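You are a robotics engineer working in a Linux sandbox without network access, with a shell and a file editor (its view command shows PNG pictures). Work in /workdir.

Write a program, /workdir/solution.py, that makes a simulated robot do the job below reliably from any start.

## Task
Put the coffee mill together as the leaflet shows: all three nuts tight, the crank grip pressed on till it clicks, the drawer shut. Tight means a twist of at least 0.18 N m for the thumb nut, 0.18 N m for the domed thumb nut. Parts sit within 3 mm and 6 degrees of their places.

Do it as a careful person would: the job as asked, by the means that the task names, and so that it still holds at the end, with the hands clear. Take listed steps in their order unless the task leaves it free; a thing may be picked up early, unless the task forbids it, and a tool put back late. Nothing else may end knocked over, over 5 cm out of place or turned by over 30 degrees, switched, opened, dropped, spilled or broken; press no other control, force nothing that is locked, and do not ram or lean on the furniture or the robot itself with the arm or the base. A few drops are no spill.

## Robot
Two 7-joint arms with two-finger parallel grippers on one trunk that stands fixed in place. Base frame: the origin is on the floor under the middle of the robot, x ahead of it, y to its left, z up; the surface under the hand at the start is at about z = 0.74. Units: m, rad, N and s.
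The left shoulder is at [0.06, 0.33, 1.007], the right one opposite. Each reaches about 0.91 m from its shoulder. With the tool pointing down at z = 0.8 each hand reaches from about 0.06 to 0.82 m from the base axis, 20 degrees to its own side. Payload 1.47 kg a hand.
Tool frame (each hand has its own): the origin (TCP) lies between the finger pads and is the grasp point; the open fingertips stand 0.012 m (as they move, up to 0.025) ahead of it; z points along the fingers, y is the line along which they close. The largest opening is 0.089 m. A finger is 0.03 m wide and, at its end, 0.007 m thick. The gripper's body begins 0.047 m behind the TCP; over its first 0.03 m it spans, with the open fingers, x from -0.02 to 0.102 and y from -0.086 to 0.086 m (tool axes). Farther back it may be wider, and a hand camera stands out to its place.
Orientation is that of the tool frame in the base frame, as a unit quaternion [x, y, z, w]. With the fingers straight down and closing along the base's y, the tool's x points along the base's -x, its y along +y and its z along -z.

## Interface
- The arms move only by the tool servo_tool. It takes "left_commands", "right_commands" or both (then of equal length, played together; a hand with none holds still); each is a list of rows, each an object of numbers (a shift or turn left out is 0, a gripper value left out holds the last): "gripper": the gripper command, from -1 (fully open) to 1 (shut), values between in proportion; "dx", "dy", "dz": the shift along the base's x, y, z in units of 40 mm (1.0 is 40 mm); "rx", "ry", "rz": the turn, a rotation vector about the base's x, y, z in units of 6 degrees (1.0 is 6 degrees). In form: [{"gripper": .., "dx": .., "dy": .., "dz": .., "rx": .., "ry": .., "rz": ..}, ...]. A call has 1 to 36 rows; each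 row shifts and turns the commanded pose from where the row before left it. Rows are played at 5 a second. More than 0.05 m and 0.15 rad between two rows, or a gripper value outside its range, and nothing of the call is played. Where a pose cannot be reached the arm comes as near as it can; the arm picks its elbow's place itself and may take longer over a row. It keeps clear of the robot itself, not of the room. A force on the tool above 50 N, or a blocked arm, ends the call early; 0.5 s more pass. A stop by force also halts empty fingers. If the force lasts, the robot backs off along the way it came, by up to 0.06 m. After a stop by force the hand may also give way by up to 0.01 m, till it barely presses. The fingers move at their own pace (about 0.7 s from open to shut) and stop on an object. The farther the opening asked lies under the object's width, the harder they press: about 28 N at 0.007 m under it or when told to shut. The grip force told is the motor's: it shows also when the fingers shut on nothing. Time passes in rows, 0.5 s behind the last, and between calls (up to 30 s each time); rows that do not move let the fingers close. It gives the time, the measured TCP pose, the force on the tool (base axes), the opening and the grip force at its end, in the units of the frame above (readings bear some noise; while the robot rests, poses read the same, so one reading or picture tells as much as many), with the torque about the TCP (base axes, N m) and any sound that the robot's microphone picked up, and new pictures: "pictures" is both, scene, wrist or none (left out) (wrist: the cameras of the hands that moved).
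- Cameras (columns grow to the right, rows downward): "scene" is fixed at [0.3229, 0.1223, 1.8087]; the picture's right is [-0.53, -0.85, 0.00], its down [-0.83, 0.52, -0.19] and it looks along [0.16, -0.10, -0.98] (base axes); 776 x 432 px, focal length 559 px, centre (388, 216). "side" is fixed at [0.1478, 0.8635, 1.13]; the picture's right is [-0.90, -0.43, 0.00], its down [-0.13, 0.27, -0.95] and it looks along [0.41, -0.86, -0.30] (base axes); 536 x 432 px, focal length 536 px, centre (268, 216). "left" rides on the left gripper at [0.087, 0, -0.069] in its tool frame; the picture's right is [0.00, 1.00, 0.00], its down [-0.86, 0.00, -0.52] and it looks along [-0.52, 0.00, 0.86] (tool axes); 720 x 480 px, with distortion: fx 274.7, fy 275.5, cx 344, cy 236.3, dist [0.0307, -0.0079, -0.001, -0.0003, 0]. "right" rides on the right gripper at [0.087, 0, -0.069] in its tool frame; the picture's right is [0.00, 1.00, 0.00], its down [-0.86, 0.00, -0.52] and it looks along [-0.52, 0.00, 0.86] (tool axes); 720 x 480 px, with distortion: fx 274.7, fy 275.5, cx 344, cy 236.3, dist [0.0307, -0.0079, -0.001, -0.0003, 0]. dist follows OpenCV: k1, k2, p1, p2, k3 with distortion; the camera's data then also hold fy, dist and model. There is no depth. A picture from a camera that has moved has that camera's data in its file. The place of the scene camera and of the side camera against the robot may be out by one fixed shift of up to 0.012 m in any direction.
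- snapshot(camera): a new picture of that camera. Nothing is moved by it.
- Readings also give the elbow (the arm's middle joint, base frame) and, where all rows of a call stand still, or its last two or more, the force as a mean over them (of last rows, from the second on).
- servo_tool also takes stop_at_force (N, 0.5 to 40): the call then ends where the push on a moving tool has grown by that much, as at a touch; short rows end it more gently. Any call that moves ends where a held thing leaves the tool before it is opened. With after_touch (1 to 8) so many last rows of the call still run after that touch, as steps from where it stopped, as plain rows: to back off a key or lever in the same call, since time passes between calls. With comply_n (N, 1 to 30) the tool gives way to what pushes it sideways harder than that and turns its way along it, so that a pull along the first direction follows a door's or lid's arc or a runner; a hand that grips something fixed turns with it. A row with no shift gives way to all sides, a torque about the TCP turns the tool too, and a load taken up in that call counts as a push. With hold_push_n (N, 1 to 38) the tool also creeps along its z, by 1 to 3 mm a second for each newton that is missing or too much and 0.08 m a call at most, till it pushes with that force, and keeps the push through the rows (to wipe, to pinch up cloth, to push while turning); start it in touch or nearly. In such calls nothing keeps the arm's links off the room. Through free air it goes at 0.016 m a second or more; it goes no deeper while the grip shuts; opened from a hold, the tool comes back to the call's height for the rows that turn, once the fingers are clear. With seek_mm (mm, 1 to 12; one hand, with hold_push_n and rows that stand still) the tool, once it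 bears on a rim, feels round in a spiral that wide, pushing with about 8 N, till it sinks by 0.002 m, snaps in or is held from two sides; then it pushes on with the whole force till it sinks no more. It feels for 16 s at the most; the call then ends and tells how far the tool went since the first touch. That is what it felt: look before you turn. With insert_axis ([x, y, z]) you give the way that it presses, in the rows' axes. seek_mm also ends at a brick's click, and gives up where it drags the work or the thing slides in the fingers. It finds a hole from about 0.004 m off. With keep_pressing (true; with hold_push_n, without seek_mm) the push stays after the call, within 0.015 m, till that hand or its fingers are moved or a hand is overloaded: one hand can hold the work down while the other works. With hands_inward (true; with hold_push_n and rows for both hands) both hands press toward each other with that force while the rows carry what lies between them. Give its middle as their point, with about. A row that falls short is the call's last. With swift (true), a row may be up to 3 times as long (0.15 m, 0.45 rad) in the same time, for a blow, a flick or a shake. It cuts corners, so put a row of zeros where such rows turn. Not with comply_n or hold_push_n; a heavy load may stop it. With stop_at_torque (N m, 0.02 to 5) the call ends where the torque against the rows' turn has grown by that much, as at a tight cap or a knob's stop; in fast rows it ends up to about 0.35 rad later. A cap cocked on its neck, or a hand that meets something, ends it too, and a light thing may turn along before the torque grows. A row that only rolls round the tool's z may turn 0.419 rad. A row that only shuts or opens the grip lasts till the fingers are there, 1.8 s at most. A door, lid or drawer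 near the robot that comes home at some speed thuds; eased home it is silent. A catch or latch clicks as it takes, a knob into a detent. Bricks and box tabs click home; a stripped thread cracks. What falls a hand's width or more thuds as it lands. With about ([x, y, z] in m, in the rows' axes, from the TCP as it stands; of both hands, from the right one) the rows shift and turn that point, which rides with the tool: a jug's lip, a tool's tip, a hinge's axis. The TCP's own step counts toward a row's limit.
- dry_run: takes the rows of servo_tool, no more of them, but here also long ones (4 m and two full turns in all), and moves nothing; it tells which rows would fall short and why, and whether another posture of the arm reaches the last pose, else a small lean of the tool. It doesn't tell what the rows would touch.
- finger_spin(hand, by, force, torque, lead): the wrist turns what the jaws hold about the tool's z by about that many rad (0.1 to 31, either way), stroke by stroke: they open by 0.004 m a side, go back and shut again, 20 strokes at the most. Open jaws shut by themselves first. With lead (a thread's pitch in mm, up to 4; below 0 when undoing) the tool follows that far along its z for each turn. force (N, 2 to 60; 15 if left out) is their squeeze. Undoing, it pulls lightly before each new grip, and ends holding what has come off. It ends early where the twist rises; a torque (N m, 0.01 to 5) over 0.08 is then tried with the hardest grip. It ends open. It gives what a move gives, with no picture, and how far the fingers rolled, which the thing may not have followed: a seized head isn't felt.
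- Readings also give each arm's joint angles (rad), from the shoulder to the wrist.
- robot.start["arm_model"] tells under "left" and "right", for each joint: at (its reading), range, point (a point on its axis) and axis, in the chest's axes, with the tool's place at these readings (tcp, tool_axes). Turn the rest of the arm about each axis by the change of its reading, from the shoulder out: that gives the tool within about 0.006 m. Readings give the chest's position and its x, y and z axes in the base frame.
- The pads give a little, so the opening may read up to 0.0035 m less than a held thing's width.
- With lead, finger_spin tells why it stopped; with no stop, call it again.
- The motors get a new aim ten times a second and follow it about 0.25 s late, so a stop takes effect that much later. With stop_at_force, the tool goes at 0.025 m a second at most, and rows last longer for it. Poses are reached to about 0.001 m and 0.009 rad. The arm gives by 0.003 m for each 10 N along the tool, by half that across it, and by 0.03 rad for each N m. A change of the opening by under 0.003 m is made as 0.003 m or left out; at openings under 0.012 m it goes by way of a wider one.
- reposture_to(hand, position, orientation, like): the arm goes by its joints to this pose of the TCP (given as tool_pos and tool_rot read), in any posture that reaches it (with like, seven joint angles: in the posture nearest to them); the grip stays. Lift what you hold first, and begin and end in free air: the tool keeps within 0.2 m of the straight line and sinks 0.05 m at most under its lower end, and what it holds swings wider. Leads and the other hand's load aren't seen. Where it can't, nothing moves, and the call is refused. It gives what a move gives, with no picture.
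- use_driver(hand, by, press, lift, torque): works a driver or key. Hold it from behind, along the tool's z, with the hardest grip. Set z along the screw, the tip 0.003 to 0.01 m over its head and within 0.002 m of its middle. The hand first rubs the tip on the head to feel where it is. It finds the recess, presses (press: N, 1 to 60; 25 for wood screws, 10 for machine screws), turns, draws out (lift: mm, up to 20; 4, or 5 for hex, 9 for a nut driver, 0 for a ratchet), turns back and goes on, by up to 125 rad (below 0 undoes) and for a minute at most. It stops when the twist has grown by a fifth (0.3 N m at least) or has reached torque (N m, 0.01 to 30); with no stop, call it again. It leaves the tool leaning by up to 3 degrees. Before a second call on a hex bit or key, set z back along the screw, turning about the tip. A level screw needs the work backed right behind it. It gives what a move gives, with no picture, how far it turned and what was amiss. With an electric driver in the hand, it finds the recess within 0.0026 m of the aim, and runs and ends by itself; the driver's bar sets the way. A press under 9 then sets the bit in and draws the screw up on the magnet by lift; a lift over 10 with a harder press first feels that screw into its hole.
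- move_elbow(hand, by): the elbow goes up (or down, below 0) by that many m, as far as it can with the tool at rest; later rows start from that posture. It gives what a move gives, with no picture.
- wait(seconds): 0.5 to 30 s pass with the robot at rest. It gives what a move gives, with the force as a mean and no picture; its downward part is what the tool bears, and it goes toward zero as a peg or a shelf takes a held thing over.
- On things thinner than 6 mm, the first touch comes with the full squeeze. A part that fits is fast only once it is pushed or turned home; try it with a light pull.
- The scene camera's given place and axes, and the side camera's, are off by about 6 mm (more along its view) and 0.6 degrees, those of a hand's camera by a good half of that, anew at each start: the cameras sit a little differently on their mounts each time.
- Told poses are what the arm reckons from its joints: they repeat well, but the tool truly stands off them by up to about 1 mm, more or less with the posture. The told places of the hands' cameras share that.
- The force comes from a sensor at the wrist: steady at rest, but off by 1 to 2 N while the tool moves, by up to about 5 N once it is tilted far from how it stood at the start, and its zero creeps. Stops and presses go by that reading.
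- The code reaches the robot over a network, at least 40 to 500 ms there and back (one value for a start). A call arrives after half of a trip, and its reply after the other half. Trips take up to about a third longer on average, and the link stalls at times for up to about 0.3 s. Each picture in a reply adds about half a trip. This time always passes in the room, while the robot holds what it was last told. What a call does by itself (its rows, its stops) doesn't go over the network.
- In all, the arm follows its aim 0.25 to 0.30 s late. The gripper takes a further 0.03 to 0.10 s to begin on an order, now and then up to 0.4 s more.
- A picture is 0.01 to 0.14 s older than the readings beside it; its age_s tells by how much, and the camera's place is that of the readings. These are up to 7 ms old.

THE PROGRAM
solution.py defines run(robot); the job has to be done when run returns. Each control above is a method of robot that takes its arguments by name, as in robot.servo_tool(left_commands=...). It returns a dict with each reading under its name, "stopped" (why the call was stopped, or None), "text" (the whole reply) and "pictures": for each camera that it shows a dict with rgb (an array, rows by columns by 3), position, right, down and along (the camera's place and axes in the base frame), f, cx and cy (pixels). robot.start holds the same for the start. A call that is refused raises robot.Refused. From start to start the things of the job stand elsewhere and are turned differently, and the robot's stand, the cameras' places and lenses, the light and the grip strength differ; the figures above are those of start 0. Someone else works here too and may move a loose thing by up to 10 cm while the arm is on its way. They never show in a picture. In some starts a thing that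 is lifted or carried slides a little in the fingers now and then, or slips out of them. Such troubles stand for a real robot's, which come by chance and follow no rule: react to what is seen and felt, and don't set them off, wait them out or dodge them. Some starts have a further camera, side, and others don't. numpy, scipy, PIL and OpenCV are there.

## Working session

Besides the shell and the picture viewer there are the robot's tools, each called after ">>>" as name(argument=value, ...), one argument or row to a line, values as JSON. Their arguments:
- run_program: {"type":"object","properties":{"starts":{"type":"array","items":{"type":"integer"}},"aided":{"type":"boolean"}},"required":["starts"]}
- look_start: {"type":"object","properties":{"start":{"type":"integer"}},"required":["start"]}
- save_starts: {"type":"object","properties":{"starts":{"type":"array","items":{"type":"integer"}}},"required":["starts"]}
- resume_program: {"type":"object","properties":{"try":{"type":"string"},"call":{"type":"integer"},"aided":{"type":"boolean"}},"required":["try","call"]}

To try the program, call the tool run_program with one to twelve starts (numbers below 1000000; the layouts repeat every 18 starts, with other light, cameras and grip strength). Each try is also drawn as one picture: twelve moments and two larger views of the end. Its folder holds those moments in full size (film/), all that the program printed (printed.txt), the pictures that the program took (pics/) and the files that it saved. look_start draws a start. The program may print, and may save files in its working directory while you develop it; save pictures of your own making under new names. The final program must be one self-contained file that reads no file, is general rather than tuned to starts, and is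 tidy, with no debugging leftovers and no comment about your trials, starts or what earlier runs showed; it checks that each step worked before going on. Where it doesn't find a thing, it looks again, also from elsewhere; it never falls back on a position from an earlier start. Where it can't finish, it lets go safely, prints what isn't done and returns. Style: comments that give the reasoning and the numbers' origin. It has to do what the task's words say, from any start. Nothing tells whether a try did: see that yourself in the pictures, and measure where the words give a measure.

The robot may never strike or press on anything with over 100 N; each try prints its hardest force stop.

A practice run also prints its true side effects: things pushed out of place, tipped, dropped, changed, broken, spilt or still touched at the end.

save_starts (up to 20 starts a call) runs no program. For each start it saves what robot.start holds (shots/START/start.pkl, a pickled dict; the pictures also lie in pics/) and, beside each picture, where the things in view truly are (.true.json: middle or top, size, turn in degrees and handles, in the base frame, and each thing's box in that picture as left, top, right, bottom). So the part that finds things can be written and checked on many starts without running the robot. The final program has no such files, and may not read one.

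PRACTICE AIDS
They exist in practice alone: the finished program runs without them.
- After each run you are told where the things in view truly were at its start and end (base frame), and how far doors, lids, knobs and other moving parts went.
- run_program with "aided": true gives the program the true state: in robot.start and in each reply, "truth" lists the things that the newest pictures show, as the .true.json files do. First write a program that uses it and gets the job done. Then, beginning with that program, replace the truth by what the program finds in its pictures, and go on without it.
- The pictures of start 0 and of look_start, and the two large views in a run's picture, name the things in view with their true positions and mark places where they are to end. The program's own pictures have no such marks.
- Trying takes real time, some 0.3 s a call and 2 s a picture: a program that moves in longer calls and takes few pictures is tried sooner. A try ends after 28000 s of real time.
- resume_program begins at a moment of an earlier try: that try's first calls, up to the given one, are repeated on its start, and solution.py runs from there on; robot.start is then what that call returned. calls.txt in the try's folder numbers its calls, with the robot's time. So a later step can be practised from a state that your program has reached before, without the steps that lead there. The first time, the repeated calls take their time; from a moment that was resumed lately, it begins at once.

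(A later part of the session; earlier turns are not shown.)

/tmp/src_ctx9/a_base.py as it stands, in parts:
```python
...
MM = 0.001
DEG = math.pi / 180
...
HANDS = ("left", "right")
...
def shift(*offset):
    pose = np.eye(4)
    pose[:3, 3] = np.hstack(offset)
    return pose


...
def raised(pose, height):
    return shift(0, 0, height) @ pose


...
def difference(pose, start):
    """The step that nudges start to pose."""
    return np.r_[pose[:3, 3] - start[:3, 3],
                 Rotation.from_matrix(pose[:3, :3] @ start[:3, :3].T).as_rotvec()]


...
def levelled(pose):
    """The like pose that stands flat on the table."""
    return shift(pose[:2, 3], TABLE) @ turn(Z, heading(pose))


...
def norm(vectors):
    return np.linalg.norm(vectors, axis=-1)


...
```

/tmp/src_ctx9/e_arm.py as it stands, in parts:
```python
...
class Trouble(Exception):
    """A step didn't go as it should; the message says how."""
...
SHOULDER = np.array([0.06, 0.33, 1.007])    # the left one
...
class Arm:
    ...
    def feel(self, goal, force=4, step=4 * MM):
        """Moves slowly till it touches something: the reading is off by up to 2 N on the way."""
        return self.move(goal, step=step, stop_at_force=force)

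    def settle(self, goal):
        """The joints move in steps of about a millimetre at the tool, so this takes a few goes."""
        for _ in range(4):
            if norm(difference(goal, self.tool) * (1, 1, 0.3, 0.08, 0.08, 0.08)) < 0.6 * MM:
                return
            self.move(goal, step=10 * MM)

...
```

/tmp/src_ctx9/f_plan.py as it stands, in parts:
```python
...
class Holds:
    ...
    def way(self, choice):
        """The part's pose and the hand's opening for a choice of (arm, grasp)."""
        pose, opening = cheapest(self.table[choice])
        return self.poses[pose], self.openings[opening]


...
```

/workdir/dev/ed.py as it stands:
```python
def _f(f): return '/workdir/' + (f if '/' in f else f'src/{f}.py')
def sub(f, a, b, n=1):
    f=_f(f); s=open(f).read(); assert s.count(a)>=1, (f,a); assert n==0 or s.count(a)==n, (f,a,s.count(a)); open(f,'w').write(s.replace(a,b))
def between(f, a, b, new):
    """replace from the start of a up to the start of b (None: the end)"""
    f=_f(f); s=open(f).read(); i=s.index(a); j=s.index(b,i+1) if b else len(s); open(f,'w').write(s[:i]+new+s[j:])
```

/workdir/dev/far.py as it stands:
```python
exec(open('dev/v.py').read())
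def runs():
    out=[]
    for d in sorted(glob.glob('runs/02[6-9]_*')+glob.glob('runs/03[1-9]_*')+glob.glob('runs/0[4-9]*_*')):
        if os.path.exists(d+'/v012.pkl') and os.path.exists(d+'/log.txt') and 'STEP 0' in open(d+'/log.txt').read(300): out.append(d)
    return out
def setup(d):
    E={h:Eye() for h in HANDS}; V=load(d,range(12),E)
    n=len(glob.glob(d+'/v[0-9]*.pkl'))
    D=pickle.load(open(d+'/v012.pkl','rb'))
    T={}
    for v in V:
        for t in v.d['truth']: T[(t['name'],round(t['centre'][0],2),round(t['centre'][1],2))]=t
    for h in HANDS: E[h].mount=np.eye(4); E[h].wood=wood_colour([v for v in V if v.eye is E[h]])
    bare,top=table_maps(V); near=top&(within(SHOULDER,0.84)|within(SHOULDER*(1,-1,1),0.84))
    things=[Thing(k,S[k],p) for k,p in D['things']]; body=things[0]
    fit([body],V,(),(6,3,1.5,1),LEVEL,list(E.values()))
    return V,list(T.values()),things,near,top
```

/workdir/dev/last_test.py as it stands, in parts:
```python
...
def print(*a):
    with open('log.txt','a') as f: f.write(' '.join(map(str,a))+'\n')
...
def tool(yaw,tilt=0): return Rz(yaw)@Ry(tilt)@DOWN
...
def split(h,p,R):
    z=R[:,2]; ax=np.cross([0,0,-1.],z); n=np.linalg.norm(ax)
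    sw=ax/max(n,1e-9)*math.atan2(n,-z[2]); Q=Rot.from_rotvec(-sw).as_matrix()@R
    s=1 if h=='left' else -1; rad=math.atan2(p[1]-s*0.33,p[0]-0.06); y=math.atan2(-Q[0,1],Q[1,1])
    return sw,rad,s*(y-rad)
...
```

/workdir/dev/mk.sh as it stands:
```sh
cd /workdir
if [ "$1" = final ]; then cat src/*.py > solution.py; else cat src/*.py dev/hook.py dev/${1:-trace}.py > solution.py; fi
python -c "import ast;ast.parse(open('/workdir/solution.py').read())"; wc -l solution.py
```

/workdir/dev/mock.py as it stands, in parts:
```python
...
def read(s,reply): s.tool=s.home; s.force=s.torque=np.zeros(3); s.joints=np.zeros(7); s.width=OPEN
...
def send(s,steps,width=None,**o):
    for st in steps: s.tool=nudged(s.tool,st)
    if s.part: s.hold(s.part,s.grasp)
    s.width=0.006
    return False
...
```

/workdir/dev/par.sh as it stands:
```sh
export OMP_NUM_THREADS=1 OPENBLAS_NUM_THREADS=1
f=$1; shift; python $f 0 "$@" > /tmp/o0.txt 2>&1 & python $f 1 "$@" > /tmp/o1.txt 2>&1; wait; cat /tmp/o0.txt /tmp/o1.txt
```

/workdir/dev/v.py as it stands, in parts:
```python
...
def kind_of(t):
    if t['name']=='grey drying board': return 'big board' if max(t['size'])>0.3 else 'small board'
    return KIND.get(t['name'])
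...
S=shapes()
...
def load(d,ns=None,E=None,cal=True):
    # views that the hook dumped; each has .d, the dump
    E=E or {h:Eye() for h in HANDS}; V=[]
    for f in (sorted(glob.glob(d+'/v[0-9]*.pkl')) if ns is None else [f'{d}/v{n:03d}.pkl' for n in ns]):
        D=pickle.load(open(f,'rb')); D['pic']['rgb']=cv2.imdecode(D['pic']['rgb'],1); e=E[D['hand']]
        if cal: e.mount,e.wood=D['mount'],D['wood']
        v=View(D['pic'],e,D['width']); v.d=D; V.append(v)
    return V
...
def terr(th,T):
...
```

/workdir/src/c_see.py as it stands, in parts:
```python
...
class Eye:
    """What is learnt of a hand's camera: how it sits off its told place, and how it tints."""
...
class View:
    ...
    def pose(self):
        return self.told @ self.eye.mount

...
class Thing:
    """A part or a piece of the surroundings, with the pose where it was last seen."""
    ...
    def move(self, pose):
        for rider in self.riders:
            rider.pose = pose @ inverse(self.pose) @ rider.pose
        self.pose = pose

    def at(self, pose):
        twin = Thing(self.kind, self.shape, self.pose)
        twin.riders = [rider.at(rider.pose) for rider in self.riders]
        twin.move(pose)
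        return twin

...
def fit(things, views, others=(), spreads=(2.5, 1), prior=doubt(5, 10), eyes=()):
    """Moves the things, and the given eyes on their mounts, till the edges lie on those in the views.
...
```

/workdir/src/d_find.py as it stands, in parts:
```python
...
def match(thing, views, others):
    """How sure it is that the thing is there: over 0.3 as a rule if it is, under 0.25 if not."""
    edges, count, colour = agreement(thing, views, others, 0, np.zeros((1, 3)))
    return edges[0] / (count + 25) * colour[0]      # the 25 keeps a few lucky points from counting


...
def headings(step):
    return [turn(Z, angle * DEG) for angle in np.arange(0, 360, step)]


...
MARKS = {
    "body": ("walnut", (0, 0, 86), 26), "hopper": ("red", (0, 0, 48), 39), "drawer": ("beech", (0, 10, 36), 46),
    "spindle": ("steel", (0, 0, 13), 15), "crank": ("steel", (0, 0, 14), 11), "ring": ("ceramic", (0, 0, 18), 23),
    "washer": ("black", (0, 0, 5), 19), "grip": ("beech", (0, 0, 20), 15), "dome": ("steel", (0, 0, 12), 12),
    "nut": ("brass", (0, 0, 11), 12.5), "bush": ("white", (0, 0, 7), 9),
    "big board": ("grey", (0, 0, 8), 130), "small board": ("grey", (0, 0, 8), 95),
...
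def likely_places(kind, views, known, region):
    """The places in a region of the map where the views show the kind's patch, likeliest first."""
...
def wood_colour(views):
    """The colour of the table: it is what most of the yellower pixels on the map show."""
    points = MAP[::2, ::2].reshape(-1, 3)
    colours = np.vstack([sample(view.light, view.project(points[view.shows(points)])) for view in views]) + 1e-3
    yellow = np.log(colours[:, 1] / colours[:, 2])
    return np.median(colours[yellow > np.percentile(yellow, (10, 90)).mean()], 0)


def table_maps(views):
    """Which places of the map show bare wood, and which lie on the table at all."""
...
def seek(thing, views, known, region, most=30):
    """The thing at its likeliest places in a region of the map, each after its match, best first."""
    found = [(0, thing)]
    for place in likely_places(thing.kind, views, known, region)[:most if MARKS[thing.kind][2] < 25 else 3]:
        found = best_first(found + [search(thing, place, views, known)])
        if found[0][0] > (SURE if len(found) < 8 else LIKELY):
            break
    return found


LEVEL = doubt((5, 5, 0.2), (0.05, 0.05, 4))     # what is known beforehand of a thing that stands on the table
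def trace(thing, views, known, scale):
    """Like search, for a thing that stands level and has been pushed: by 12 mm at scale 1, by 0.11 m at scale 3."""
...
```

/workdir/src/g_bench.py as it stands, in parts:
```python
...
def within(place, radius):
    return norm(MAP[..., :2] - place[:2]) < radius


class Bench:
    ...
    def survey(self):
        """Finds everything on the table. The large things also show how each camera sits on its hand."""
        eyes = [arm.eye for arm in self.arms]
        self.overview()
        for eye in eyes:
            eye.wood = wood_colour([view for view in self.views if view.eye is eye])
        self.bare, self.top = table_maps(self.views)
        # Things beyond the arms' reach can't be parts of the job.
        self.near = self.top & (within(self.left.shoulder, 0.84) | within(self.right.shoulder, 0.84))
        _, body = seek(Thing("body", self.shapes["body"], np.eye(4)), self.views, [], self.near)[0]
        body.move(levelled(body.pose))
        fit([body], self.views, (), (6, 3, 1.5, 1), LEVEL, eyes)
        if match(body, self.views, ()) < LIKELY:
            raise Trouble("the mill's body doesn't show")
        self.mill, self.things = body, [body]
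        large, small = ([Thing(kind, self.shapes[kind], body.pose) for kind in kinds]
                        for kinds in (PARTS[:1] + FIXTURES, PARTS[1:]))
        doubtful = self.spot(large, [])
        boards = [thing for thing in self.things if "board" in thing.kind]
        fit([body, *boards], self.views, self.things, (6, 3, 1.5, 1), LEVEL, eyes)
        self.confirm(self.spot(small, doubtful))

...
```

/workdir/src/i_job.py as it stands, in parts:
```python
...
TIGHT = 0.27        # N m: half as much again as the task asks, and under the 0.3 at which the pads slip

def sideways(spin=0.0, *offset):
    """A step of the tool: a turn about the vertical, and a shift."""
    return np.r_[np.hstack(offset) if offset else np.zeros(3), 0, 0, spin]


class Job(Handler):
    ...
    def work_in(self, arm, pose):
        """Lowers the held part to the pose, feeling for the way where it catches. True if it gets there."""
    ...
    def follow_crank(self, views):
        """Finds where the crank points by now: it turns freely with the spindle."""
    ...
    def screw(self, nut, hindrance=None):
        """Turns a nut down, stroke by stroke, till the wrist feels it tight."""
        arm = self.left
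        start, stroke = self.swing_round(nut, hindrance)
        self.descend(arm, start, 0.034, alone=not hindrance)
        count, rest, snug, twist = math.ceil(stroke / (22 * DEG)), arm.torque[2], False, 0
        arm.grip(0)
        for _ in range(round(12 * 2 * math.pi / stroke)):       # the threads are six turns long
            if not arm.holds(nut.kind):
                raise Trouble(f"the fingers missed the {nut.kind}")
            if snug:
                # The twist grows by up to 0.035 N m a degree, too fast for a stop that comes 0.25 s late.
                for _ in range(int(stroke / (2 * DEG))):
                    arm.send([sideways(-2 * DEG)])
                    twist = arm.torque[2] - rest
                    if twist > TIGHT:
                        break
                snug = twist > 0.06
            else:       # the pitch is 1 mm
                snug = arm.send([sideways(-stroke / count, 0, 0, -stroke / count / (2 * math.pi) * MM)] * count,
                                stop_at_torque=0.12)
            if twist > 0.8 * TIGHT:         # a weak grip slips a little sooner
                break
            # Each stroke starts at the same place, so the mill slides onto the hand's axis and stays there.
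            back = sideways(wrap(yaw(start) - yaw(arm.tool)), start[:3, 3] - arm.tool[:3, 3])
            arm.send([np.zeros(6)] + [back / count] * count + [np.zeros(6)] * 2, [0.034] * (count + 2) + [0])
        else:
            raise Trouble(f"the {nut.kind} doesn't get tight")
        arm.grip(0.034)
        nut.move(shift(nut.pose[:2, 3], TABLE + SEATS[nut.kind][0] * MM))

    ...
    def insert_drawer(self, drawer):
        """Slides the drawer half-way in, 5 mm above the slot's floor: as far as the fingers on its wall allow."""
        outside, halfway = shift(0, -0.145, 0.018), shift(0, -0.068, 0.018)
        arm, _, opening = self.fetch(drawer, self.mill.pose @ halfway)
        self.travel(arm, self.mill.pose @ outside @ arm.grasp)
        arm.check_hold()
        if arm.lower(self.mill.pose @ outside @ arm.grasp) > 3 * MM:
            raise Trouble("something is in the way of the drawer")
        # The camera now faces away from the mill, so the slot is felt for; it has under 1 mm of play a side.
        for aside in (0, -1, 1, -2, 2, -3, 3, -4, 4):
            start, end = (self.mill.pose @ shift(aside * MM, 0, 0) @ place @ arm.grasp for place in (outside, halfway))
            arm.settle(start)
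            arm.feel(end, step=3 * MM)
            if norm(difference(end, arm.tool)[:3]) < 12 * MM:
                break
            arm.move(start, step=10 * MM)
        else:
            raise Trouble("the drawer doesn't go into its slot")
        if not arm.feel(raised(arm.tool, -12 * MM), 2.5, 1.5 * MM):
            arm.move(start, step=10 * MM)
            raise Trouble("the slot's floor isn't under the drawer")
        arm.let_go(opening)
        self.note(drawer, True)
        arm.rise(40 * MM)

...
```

View /workdir/view/a.png

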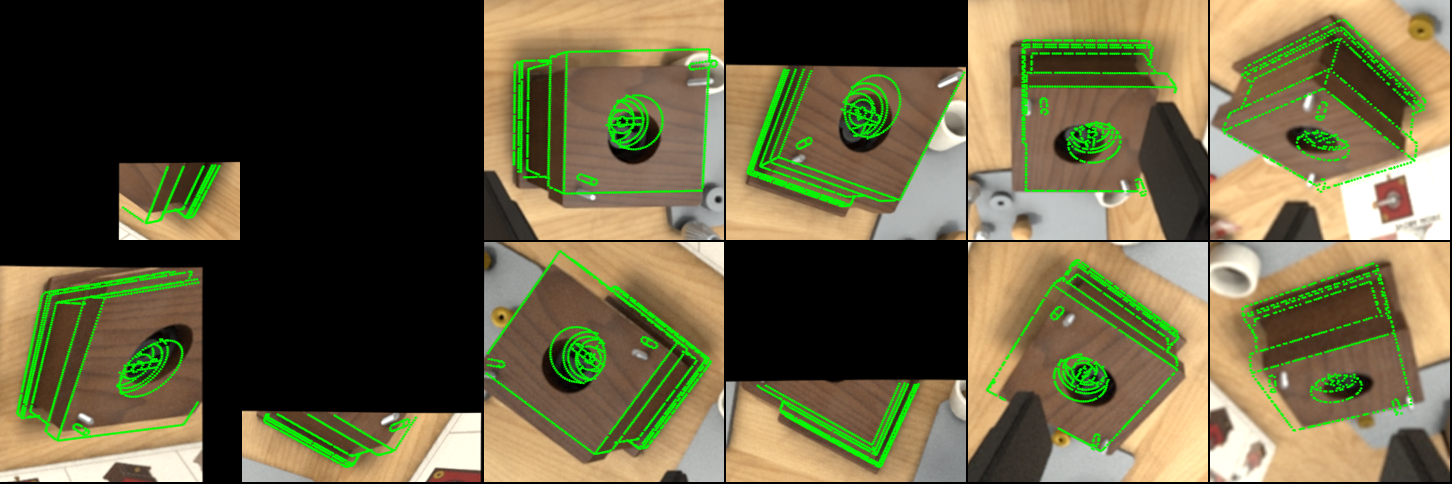

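```bash
cd /workdir; python - <<'E'
exec(open('dev/ed.py').read())
sub('d_find','[:most if MARKS[thing.kind][2] < 25 else 3]:','[:most if MARKS[thing.kind][2] < 25 else 5 if MARKS[thing.kind][2] < 50 else 3]:')
sub('g_bench','''        body.move(levelled(body.pose))
        fit([body], self.views, (), (6, 3, 1.5, 1), LEVEL, eyes)
''','''        _, body = trace(body.at(levelled(body.pose)), self.views, [], 2)
        fit([body], self.views, (), (6, 3, 1.5, 1), LEVEL, eyes)
''')
E
cat > /tmp/a.py <<'E'
exec(open('/workdir/dev/far.py').read())
R=runs(); seen=set(); R=[d for d in R[::-1] if not (d.split('start')[1] in seen or seen.add(d.split('start')[1]))]
out=[]
for d in R[int(sys.argv[1])::2]:
    E={h:Eye() for h in HANDS}; V=load(d,range(12),E,cal=False); t0=time.time()
    for h in HANDS: E[h].wood=wood_colour([v for v in V if v.eye is E[h]])
    bare,top=table_maps(V); near=top&(within(SHOULDER,0.84)|within(SHOULDER*(1,-1,1),0.84))
    T=[t for v in V for t in v.d['truth']]; t=[t for t in T if kind_of(t)=='body'][0]
    P=likely_places('body',V,[],near); rank=int(np.argmax(norm(P[:,:2]-t['centre'][:2])<0.028))
    F=seek(Thing('body',S['body'],np.eye(4)),V,[],near); b=F[0][1]; e0=terr(b,T)[1][0]
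    _,b=trace(b.at(levelled(b.pose)),V,[],2); e1=terr(b,T)[1][0]
    fit([b],V,(),(6,3,1.5,1),LEVEL,list(E.values())); out.append(f"{d[-2:]}:r{rank},{e0:.0f},{e1:.0f},{terr(b,T)[1][0]:.0f},{match(b,V,()):.2f},{time.time()-t0:.0f}s")
print(*out)
E
time sh dev/par.sh /tmp/a.py
```

```text
89:r0,2,1,1,0.46,26s 81:r1,5,1,1,0.47,30s 77:r0,1,4,0,0.51,29s 73:r3,5,6,1,0.50,29s 70:r1,2,3,1,0.55,30s 66:r0,3,1,1,0.50,28s 62:r0,1,2,1,0.48,30s 58:r0,3,3,3,0.48,32s 52:r1,2,4,2,0.52,28s 49:r0,4,3,2,0.46,31s 47:r0,2,2,1,0.45,29s 43:r0,3,2,2,0.41,32s 40:r0,2,2,1,0.53,28s 28:r0,3,2,1,0.36,29s 24:r0,4,3,2,0.46,29s 21:r0,2,2,1,0.47,26s 18:r0,6,5,1,0.45,26s 10:r0,3,1,1,0.49,25s t0:r0,5,4,3,0.50,25s
86:r0,3,1,1,0.50,25s 78:r1,6,3,1,0.48,32s 74:r0,3,2,1,0.52,30s 72:r3,6,1,1,0.53,29s 69:r0,3,1,1,0.53,29s 65:r0,1,1,1,0.50,28s 61:r0,3,2,1,0.49,30s 53:r0,3,1,1,0.47,32s 51:r0,3,2,1,0.50,29s 48:r0,4,3,1,0.45,31s 44:r0,2,1,2,0.43,30s 42:r0,4,2,1,0.47,31s 32:r0,1,1,1,0.41,29s 27:r1,4,3,1,0.45,27s 23:r0,5,2,1,0.52,27s 20:r0,3,2,1,0.54,26s t3:r0,4,2,2,0.52,26s t1:r0,3,1,1,0.50,25s
real	9m9.971s
user	17m34.076s
sys	0m1.536s
```

```bash
cd /workdir; python - <<'E'
exec(open('dev/ed.py').read())
between('i_job','''    def work_in(self, arm, pose):''','''    def follow_crank(''','''    def work_in(self, arm, pose):
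        """Lowers the held part to the pose, feeling for the way where it catches. True if it gets there."""
        part, down = arm.part, {"hold_push_n": 3, "insert_axis": [0, 0, -1]}

        def left():
            return part.pose[2, 3] - pose[2, 3]

        def wriggle(turns, radius):
            """Turns the part step by step, with a small circle at each step, till it sinks."""
            circle = np.diff([0 * X, *(radius * around[:3, 0] for around in headings(51)), 0 * X], axis=0)
            for angle in turns:
                hub = (part.pose[:3, 3] - arm.tool[:3, 3]).tolist()
                arm.send([sideways(angle * DEG / len(circle), way) for way in circle], about=hub, **down)
                if left() < stuck - 3 * MM:
                    return

        for _ in range(4):
            # What is set on its seat goes on till it touches, as it may have slid in the fingers.
            beyond = 0 if part.kind in ("ring", "bush", "washer") else 12 * MM
            arm.feel(raised(arm.tool, -left() - beyond), step=2 * MM)
            stuck = left()
            if stuck < 2.5 * MM:
                return True
            # The crank must find the flats of the hexagon, 60 degrees apart, and the hopper's holes the studs.
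            if part.kind == "crank" and stuck < 20 * MM:
                wriggle([-6] * 6 + [6] * 6, 0.8 * MM)
                if left() > stuck - 3 * MM:
                    wriggle([6] * 6 + [-6] * 12, 1.5 * MM)
            elif part.kind == "hopper" and stuck < 20 * MM:
                wriggle([-1.2] * 2 + [1.2] * 4 + [-1.2] * 2, 0.8 * MM)
            if left() > stuck - 2 * MM:
                arm.send([np.zeros(6)] * 3, seek_mm=4, **down)
            if left() > stuck - 1.5 * MM:
                break
        return False

''')
E
```

```text
(no output)
```

```bash
cd /workdir; python - <<'E'
exec(open('dev/ed.py').read())
between('i_job','''    def work_in(self, arm, pose):''','''    def follow_crank(''','''    def wriggle(self, arm, centre, turns, radius):
        """Turns the held part step by step under a light push, with a small circle at each step. True if it sinks."""
        part, height = arm.part, arm.part.pose[2, 3]
        for angle in turns:
            hub = part.pose[:3, 3]
            ways = np.diff([hub, *(centre + radius * around[:3, 0] for around in headings(60)), centre], axis=0)
            arm.send([sideways(angle * DEG / len(ways), way[:2], 0) for way in ways],
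                     about=(hub - arm.tool[:3, 3]).tolist(), **LIGHT_PUSH)
            if part.pose[2, 3] < height - 3 * MM:
                return True
        return False

    def work_in(self, arm, pose):
        """Lowers the held part to the pose, feeling for the way where it catches. True if it gets there."""
        part, centre = arm.part, pose[:3, 3]

        def left():
            return part.pose[2, 3] - centre[2]

        for _ in range(4):
            # What is set on its seat goes on till it touches, as it may have slid in the fingers.
            beyond = 0 if part.kind in ("ring", "bush", "washer") else 12 * MM
            arm.feel(raised(arm.tool, -left() - beyond), step=2 * MM)
            stuck = left()
            if stuck < 2.5 * MM:
                return True
            # The crank must find the flats of the hexagon, 60 degrees apart, and the hopper's holes the studs.
            if part.kind == "crank" and stuck < 20 * MM:
                if not self.wriggle(arm, centre, [-6] * 5 + [6] * 11, 0.8 * MM):
                    self.wriggle(arm, centre, [-6] * 12, 1.5 * MM)
            if part.kind == "hopper" and stuck < 20 * MM:
                self.wriggle(arm, centre, [-1.2] * 2 + [1.2] * 4 + [-1.2] * 2, 0.8 * MM)
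            if left() > stuck - 2 * MM:
                arm.send([np.zeros(6)] * 3, seek_mm=4, **LIGHT_PUSH)
            if left() > stuck - 1.5 * MM:
                break
        return False

''')
sub('i_job','''

def sideways(''','''LIGHT_PUSH = {"hold_push_n": 3, "insert_axis": [0, 0, -1]}


def sideways(''')
between('i_job','''            if snug:
                # The twist grows''','''            # Each stroke starts''','''            if snug:
                # The twist grows by up to 0.035 N m a degree, too fast for a stop that comes 0.25 s late.
                twist = 0
                for _ in range(int(stroke / (2 * DEG))):
                    arm.send([sideways(-2 * DEG)])
                    twist = max(twist, arm.torque[2] - rest)
                    if twist > TIGHT:
                        break
                if twist > 0.85 * TIGHT:        # a weak grip slips a little sooner
                    break
                snug = twist > SNUG
            else:       # the pitch is 1 mm
                snug = arm.send([sideways(-stroke / count, 0, 0, -stroke / count / (2 * math.pi) * MM)] * count,
                                stop_at_torque=SNUG)
''')
sub('i_job','count, rest, snug, twist = math.ceil(stroke / (22 * DEG)), arm.torque[2], False, 0','count, rest, snug = math.ceil(stroke / (22 * DEG)), arm.torque[2], False')
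sub('i_job','LIGHT_PUSH = {','SNUG = 0.12         # N m: more than a nut that still runs freely ever shows\nLIGHT_PUSH = {')
between('i_job','''        for aside in (0, -1, 1, -2''','''        if not arm.feel(raised(arm.tool, -12''','''        lift = 0
        for aside in (0, -1, 1, -2, 2, -3, 3, -4, 4):
            start, end = (self.mill.pose @ shift(aside * MM, 0, lift) @ place @ arm.grasp for place in (outside, halfway))
            arm.settle(start)
            arm.feel(end, step=3 * MM)
            if norm(difference(end, arm.tool)[:3]) < 12 * MM:
                break
            # The wall comes after 17 mm. A stop within 10 is the base's edge: the drawer hangs low in the fingers.
            if norm(difference(start, arm.tool)[:3]) < 10 * MM:
                lift = min(lift + 3 * MM, 9 * MM)
            arm.move(start, step=10 * MM)
        else:
            raise Trouble("the drawer doesn't go into its slot")
''')
E
sed -n '/def screw/,/def fork_crank/p' src/i_job.py; sed -n 1,22p src/i_job.py; awk 'length>120{print FILENAME": "FNR": "length}' src/*.py; python -m pyflakes --version 2>&1 | head -1
```

```text
    def screw(self, nut, hindrance=None):
        """Turns a nut down, stroke by stroke, till the wrist feels it tight."""
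        arm = self.left
        start, stroke = self.swing_round(nut, hindrance)
        self.descend(arm, start, 0.034, alone=not hindrance)
        count, rest, snug = math.ceil(stroke / (22 * DEG)), arm.torque[2], False
        arm.grip(0)
        for _ in range(round(12 * 2 * math.pi / stroke)):       # the threads are six turns long
            if not arm.holds(nut.kind):
                raise Trouble(f"the fingers missed the {nut.kind}")
            if snug:
                # The twist grows by up to 0.035 N m a degree, too fast for a stop that comes 0.25 s late.
                twist = 0
                for _ in range(int(stroke / (2 * DEG))):
                    arm.send([sideways(-2 * DEG)])
                    twist = max(twist, arm.torque[2] - rest)
                    if twist > TIGHT:
                        break
                if twist > 0.85 * TIGHT:        # a weak grip slips a little sooner
                    break
                snug = twist > SNUG
            else:       # the pitch is 1 mm
                snug = arm.send([sideways(-stroke / count, 0, 0, -stroke / count / (2 * math.pi) * MM)] * count,
                                stop_at_torque=SNUG)
            # Each stroke starts at the same place, so the mill slides onto the hand's axis and stays there.
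            back = sideways(wrap(yaw(start) - yaw(arm.tool)), start[:3, 3] - arm.tool[:3, 3])
            arm.send([np.zeros(6)] + [back / count] * count + [np.zeros(6)] * 2, [0.034] * (count + 2) + [0])
        else:
            raise Trouble(f"the {nut.kind} doesn't get tight")
        arm.grip(0.034)
        nut.move(shift(nut.pose[:2, 3], TABLE + SEATS[nut.kind][0] * MM))

    def fork_crank(self):


# ---------------------------------------------------------------- putting the mill together

# For each part, in mm: the height of its seat in the mill, how far above that it first meets the mill, and
# how far above it the part is let go. Nuts rest on their threads, and the grip on its catch; ring, bush and
# washer are guided by then and drop the last bit, which keeps the fingers off the mill.
SEATS = {"spindle": (64, 8, 0), "ring": (72, 14, 7), "hopper": (86, 59.5, 0), "nut": (91, 11, 6),
         "bush": (134, 49.5, 4), "washer": (146, 37.5, 2), "crank": (154, 29.5, 0), "dome": (172, 11.5, 6),
         "grip": (157.2, 15.8, 2)}
TIGHT = 0.27        # N m: half as much again as the task asks, and under the 0.3 at which the pads slip
SNUG = 0.12         # N m: more than a nut that still runs freely ever shows
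LIGHT_PUSH = {"hold_push_n": 3, "insert_axis": [0, 0, -1]}


def sideways(spin=0.0, *offset):
    """A step of the tool: a turn about the vertical, and a shift."""
    return np.r_[np.hstack(offset) if offset else np.zeros(3), 0, 0, spin]


class Job(Handler):
    """The leaflet's steps."""
src/d_find.py: 47: 122
src/d_find.py: 220: 121
src/d_find.py: 236: 144
src/e_arm.py: 152: 123
src/f_plan.py: 18: 124
src/g_bench.py: 202: 122
src/i_job.py: 57: 121
src/i_job.py: 333: 122
python3.13: No module named pyflakes
```

```bash
cd /workdir; sh dev/mk.sh final; python - <<'E'
import ast,re,collections
s=open('/workdir/solution.py').read(); T=ast.parse(s)
uses=collections.Counter(n.id for n in ast.walk(T) if isinstance(n,ast.Name) and isinstance(n.ctx,ast.Load))
uses+=collections.Counter(n.attr for n in ast.walk(T) if isinstance(n,ast.Attribute) and isinstance(n.ctx,ast.Load))
defs=set()
for n in ast.walk(T):
    if isinstance(n,(ast.FunctionDef,ast.ClassDef)): defs.add(n.name)
    elif isinstance(n,ast.Name) and isinstance(n.ctx,ast.Store): defs.add(n.id)
    elif isinstance(n,ast.Attribute) and isinstance(n.ctx,ast.Store): defs.add(n.attr)
    elif isinstance(n,ast.alias): defs.add((n.asname or n.name).split('.')[0])
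print(sorted(d for d in defs if not uses[d]))
for f in ast.walk(T):
    if isinstance(f,ast.FunctionDef):
        L={n.id for n in ast.walk(f) if isinstance(n,ast.Name) and isinstance(n.ctx,ast.Load)}
        St={n.id for n in ast.walk(f) if isinstance(n,ast.Name) and isinstance(n.ctx,ast.Store)}|{a.arg for a in f.args.args}
        u=St-L-{'_','self'}
        if u: print(f.name,u)
for i,l in enumerate(s.split('\n'),1):
    if len(l)>120: print(i,l)
E
```

```text
2075 solution.py
['NEAR', '_', '__init__']
584     overhang = -cv2.pointPolygonTest(cv2.convexHull(touching.astype(np.float32)), tuple(points[:, :2].mean(0) / MM), True)
757         fitted.append((fit([level], views, known, (2 * blur, blur, 0.7), doubt((step, step, 1), (0.3, 0.3, 15))), level))
773     for place in likely_places(thing.kind, views, known, region)[:most if MARKS[thing.kind][2] < 25 else 5 if MARKS[thing.kind][2] < 50 else 3]:
983         return [shift(start[:3, 3] + share * way) @ turn(swing(start) + share * sway) @ pointing(yaw(start) + share * spin)
1046             cv2.dilate(heights, cv2.getStructuringElement(cv2.MORPH_ELLIPSE if size < 20 else cv2.MORPH_RECT, (size, size)))
1409                     best, found = best_first([(best, found), search(thing, tried[-1], views, known, 80, twins(thing))])[0]
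1728         costs = self.site_costs(poses) + np.where(free[tuple(cells)].all(0), 100 * (~wood[tuple(cells)]).mean(0), np.inf)
2004             start, end = (self.mill.pose @ shift(aside * MM, 0, lift) @ place @ arm.grasp for place in (outside, halfway))
```

```bash
cd /workdir; ls; wc -l src/* solution.py; awk 'length>120{print FILENAME": "FNR": "length}' src/*.py; grep -n "NEAR" src/*.py
```

```text
dev
pics
runs
shots
solution.py
src
start0
view
    92 src/a_base.py
   163 src/b_shapes.py
   282 src/c_see.py
   294 src/d_find.py
   197 src/e_arm.py
   179 src/f_plan.py
   235 src/g_bench.py
   229 src/h_handle.py
   404 src/i_job.py
  2075 solution.py
  4150 total
src/d_find.py: 47: 122
src/d_find.py: 220: 121
src/d_find.py: 236: 144
src/e_arm.py: 152: 123
src/f_plan.py: 18: 124
src/g_bench.py: 202: 122
src/i_job.py: 57: 121
src/i_job.py: 333: 122
src/c_see.py:23:    values = cv2.remap(image, padded, None, cv2.INTER_LINEAR, borderMode=cv2.BORDER_REPLICATE)
src/d_find.py:16:        return cv2.remap(image, columns, rows, cv2.INTER_LINEAR, borderMode=cv2.BORDER_REPLICATE)
src/f_plan.py:11:    NEAR, WIDE, ARM = 4, 5, 6       # the margins for hovering, for travelling and for the forearm
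```

```bash
cd /workdir; cat src/a_base.py src/b_shapes.py
```

```text
"""Puts the coffee mill together with two arms, by sight and touch."""
import contextlib
import copy
import functools
import itertools
import math

import cv2
import numpy as np
from scipy import ndimage
from scipy.linalg import block_diag
from scipy.spatial.transform import Rotation

MM = 0.001
DEG = math.pi / 180
X, Y, Z = np.eye(3)
TABLE = 0.74                # height of the table top, from the task
HANDS = ("left", "right")


# ---------------------------------------------------------------- poses
# A pose is a 4 x 4 matrix that takes points of a part or a tool to the base frame.

def shift(*offset):
    pose = np.eye(4)
    pose[:3, 3] = np.hstack(offset)
    return pose


def turn(axis, angle=1.0):
    pose = np.eye(4)
    pose[:3, :3] = Rotation.from_rotvec(np.asarray(axis) * angle).as_matrix()
    return pose


def raised(pose, height):
    return shift(0, 0, height) @ pose


def inverse(pose):
    back = np.eye(4)
    back[:3, :3] = pose[:3, :3].T
    back[:3, 3] = -pose[:3, 3] @ pose[:3, :3]
    return back


def carry(pose, points):
    return points @ pose[:3, :3].T + pose[:3, 3]


def nudged(pose, step):
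    """The pose shifted by step[:3] and turned about its own origin by step[3:], in base axes."""
    return shift(pose[:3, 3] + step[:3]) @ turn(step[3:]) @ shift(-pose[:3, 3]) @ pose


def difference(pose, start):
    """The step that nudges start to pose."""
    return np.r_[pose[:3, 3] - start[:3, 3],
                 Rotation.from_matrix(pose[:3, :3] @ start[:3, :3].T).as_rotvec()]


def heading(pose):
    return math.atan2(pose[1, 0], pose[0, 0])


def lean(pose):
    return math.acos(np.clip(pose[2, 2], -1, 1))


def levelled(pose):
    """The like pose that stands flat on the table."""
    return shift(pose[:2, 3], TABLE) @ turn(Z, heading(pose))


def wrap(angle, period=2 * math.pi):
    return (angle + period / 2) % period - period / 2


def dot(a, b):
    return (a * b).sum(-1)


def norm(vectors):
    return np.linalg.norm(vectors, axis=-1)


def unit(vectors):
    return vectors / (norm(vectors)[..., None] + 1e-12)


def grid(*axes):
    return np.stack(np.meshgrid(*axes, indexing="ij"), -1)


# ---------------------------------------------------------------- shapes

class Solid:
    """An outline swept round a rectangle, all in mm.

    The outline lists (distance outside the rectangle, height) from the bottom up; core is the
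    rectangle's half size. A core of nothing gives a turned part, a distance of 0 a sharp box.
    A solid without material is a hole in the solids before it.
    """

    def __init__(self, material, outline, core=(0, 0), at=(0, 0, 0), about=(0, 0, 0)):
        self.material = material
        self.outline = np.array(outline, float) * MM
        self.core = np.array(core, float) * MM
        self.pose = shift(np.array(at) * MM) @ turn(about, DEG)

    def holds(self, points):
        local = carry(inverse(self.pose), points)
        out = np.abs(local[..., :2]) - self.core
        distance = norm(np.maximum(out, 0)) + np.minimum(out.max(-1), 0)
        return distance < np.interp(local[..., 2], *self.outline.T[::-1], left=-1, right=-1)

    def edges(self, spacing):
        """Rows of (point, tangent, face normal, next face normal).

        Creases have no normals, as they show from every side. The other rows lie on a round
        flank, and show only where it turns away from the camera.
        """
        rows, nothing = [], np.zeros(3)
        angles = (np.arange(48) + 0.5) * 7.5 * DEG

        def outward(angle):
            return np.array([math.cos(angle), math.sin(angle), 0])

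        def rim(angle, distance, height):
            way = outward(angle)
            corner = np.sign(way) * np.r_[self.core + min(distance, 0), 0]
            return corner + max(distance, 0) * way + height * Z

        def line(a, b, normals=(nothing, nothing)):
            count = max(1, round(norm(b - a) / spacing))
            if norm(b - a) > 1e-5:
                rows.extend([a + (b - a) * (k + 0.5) / count, unit(b - a), *normals] for k in range(count))

        def normal(angle, slope):
            return slope[1] * outward(angle) - slope[0] * Z

        slopes = unit(np.diff(self.outline, axis=0))
        for k, (distance, height) in enumerate(self.outline):
            # A bend of under 36 degrees is rounded off on the real part, so it counts as a flank too.
            rounded = 0 < k < len(slopes) and slopes[k - 1] @ slopes[k] > math.cos(36 * DEG)
            count = 4 * max(2, round(distance * math.pi / 2 / spacing))
            for start in np.arange(count) * 2 * math.pi / count:
                a, middle, b = start + np.array([1e-6, 0.5, 1 - 1e-6]) * 2 * math.pi / count
                line(rim(a - 1e-5, distance, height), rim(a, distance, height))
                normals = [normal(middle, slope) for slope in slopes[k - 1:k + 1]] if rounded else [nothing] * 2
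                if distance > 0:
                    rows.append([rim(middle, distance, height), outward(middle + 90 * DEG), *normals])
        for low, high in zip(self.outline, self.outline[1:]):
            if max(low[0], high[0]) <= 0:
                for angle in angles[6::12]:
                    line(rim(angle, *low), rim(angle, *high))
            elif high[1] - low[1] > 0.3 * MM:
                for angle in angles:
                    normals = [normal(angle + side * 3.75 * DEG, high - low) for side in (-1, 1)]
                    line(rim(angle, *low), rim(angle, *high), normals)
        rows = np.array(rows) @ self.pose[:3, :3].T
        rows[:, 0] += self.pose[:3, 3]
        return rows


class Shape:
    """A thing's geometry: its edges, a sample of its coloured surface and a grid of distances."""

    def __init__(self, cell, solids, turned=False):
        self.cell, self.turned = cell * MM, turned
        edges = np.vstack([solid.edges(1.5 * self.cell) for solid in solids])
        self.low, self.high = edges[:, 0].min(0), edges[:, 0].max(0)
        self.middle, self.radius = (self.low + self.high) / 2, norm(self.high - self.low) / 2
        self.origin = self.low - 11.5 * self.cell
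        cells = grid(*(np.arange(a, b + 12 * self.cell, self.cell) for a, b in zip(self.origin, self.high)))
        owner = np.zeros(cells.shape[:3], int)
        for number, solid in enumerate(solids, 1):
            owner[solid.holds(cells)] = number if solid.material else 0
        outside, inside = (ndimage.distance_transform_edt(mask) for mask in (owner == 0, owner > 0))
        self.distances = (np.where(owner, 0.5 - inside, outside - 0.5) * self.cell).astype(np.float32)
        slope = np.stack(np.gradient(ndimage.gaussian_filter(self.distances, 0.8)), -1)

        self.edges = edges[np.abs(self.distance(edges[:, 0])) < 1.3 * self.cell]
        self.edge_out = unit(slope[self.index(self.edges[:, 0])])
        self.surface = cells[inside == 1]
        self.flip = shift(2 * self.middle) @ turn(Y, 180 * DEG)
        skin = np.argwhere(inside == 1)
        skin = tuple(skin[np.random.default_rng(0).permutation(len(skin))[:3000]].T)
        self.skin_out = unit(slope[skin])
        self.skin = cells[skin] + self.skin_out * self.cell / 2
        self.materials = np.array([solids[number - 1].material for number in owner[skin]])

    def index(self, points):
        cells = ((points - self.origin) / self.cell + 0.5).astype(np.int32)
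        return tuple(cells[..., axis].clip(0, size - 1) for axis, size in enumerate(self.distances.shape))

    def distance(self, points):
        """How far the points lie outside the shape; under 0 inside, and no more than the grid's rim."""
        return self.distances[self.index(points)]


def rod(material, radius, bottom, top, x=0, y=0):
    return Solid(material, [(radius, bottom), (radius, top)], at=(x, y, 0))


def box(material, half_x, half_y, bottom, top, x=0, y=0):
    return Solid(material, [(0, bottom), (0, top)], (half_x, half_y), (x, y, 0))


STUD = 52.3         # mm from the mill's axis along x and y, for both studs
THROW = 85          # mm from the crank's hub to its pin
BOARD = 8           # mm, the thickness of the drying boards


def make_shapes():
    """The parts as measured in close pictures; z is up as they sit in the mill."""
    studs = [(STUD, STUD), (-STUD, -STUD)]
    return {
        "body": Shape(1.5, [
            Solid("walnut", [(4, 0), (4, 11), (2, 13)], (68.5, 68.5)),
            box("walnut", 62.5, 62.5, 13, 62.5), box(None, 45, 56.5, 13, 62.5, y=-6),
            box("walnut", 68.2, 68.2, 62.5, 86), rod(None, 26, 72, 86), rod(None, 21.3, 62.5, 72),
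            box("iron", 21.3, 3.2, 64, 72), rod("iron", 11.7, 64, 72), rod(None, 5, 64, 72),
            *(rod("steel", 2.8, 86, 102, *stud) for stud in studs)]),
        "spindle": Shape(0.8, [
            rod("steel", 4, 0, 8), Solid("steel", [(16, 8), (16, 11.5), (8, 28)]),
            rod("steel", 4.6, 28, 91), rod("steel", 4.4, 91, 107.5), rod("steel", 3, 107.5, 119.5)], True),
        "ring": Shape(0.8, [rod("ceramic", 24.8, 0, 24), rod(None, 20.3, 0, 24)], True),
        "hopper": Shape(1.2, [
            Solid("red", [(7.2, 0), (7.2, 4.7)], (57, 57)), *(rod(None, 3.5, 0, 4.7, *stud) for stud in studs),
            Solid("red", [(29.3, 4.7), (29.6, 15), (36.3, 25), (40.6, 48)]),
            Solid(None, [(24.5, 0), (26, 14), (33.3, 24), (38.6, 48)]),
            box("iron", 38, 3.8, 42, 46.5), rod("iron", 10.8, 38, 48), rod(None, 5.4, 38, 48)]),
        "nut": Shape(0.6, [rod("brass", 7.4, 0, 4.9), rod("brass", 12.5, 4.9, 15.7), rod(None, 3.3, 0, 15.7)], True),
        "bush": Shape(0.6, [rod("white", 8.8, 0, 11.7), rod(None, 5.5, 0, 11.7)], True),
        "washer": Shape(0.6, [rod("black", 19, 0, 7.8), rod(None, 5.5, 0, 7.8)], True),
        "crank": Shape(0.7, [
            rod("steel", 10.8, 0, 17.3), box("steel", 33, 5.6, 0.5, 4.7, x=43), rod("steel", 9.6, 0.5, 4.7, x=THROW),
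            rod("steel", 3.3, 4.7, 19, x=THROW), rod(None, 4.4, 0, 17.3)]),
        "dome": Shape(0.6, [
            rod("steel", 7.8, 0, 4.9), Solid("steel", [(12.4, 4.9), (12.4, 16), (8, 21.2)]),
            rod(None, 3.9, 0, 12)], True),
        "grip": Shape(0.7, [
            Solid("beech", [(9.7, 0), (9.7, 7.2), (15, 16.4), (15, 26.4), (9, 33.5)]), rod(None, 3.4, 0, 15)], True),
        "drawer": Shape(1.2, [
            box("beech", 43.6, 54.2, 0, 37.8, y=11.2), box(None, 40.4, 52.6, 2.5, 37.8, y=9.6),
            box("walnut", 50.8, 2.8, 0.3, 47.5, y=-45.8),
            Solid("brass", [(4.5, 0), (4.5, 8), (9, 11), (9, 18)], at=(0, -49, 24.8), about=(90, 0, 0))]),
        "big board": Shape(2, [
            Solid("grey", [(12, 0), (12, BOARD)], (83, 158)), rod("grey", 16, 8, 17, -55, 122),
            rod(None, 4.5, 8, 17, -55, 122), *(box("grey", 18, 3, 8, 15, -60, y) for y in (-124, -44))]),
        "small board": Shape(2, [Solid("grey", [(12, 0), (12, BOARD)], (83, 88))]),
        "leaflet": Shape(5, [
            Solid("paper", [(0, -5), (0, 0)], (210, 148.5), (0, 67, 132.5), (63, 0, 0))]),
    }
```

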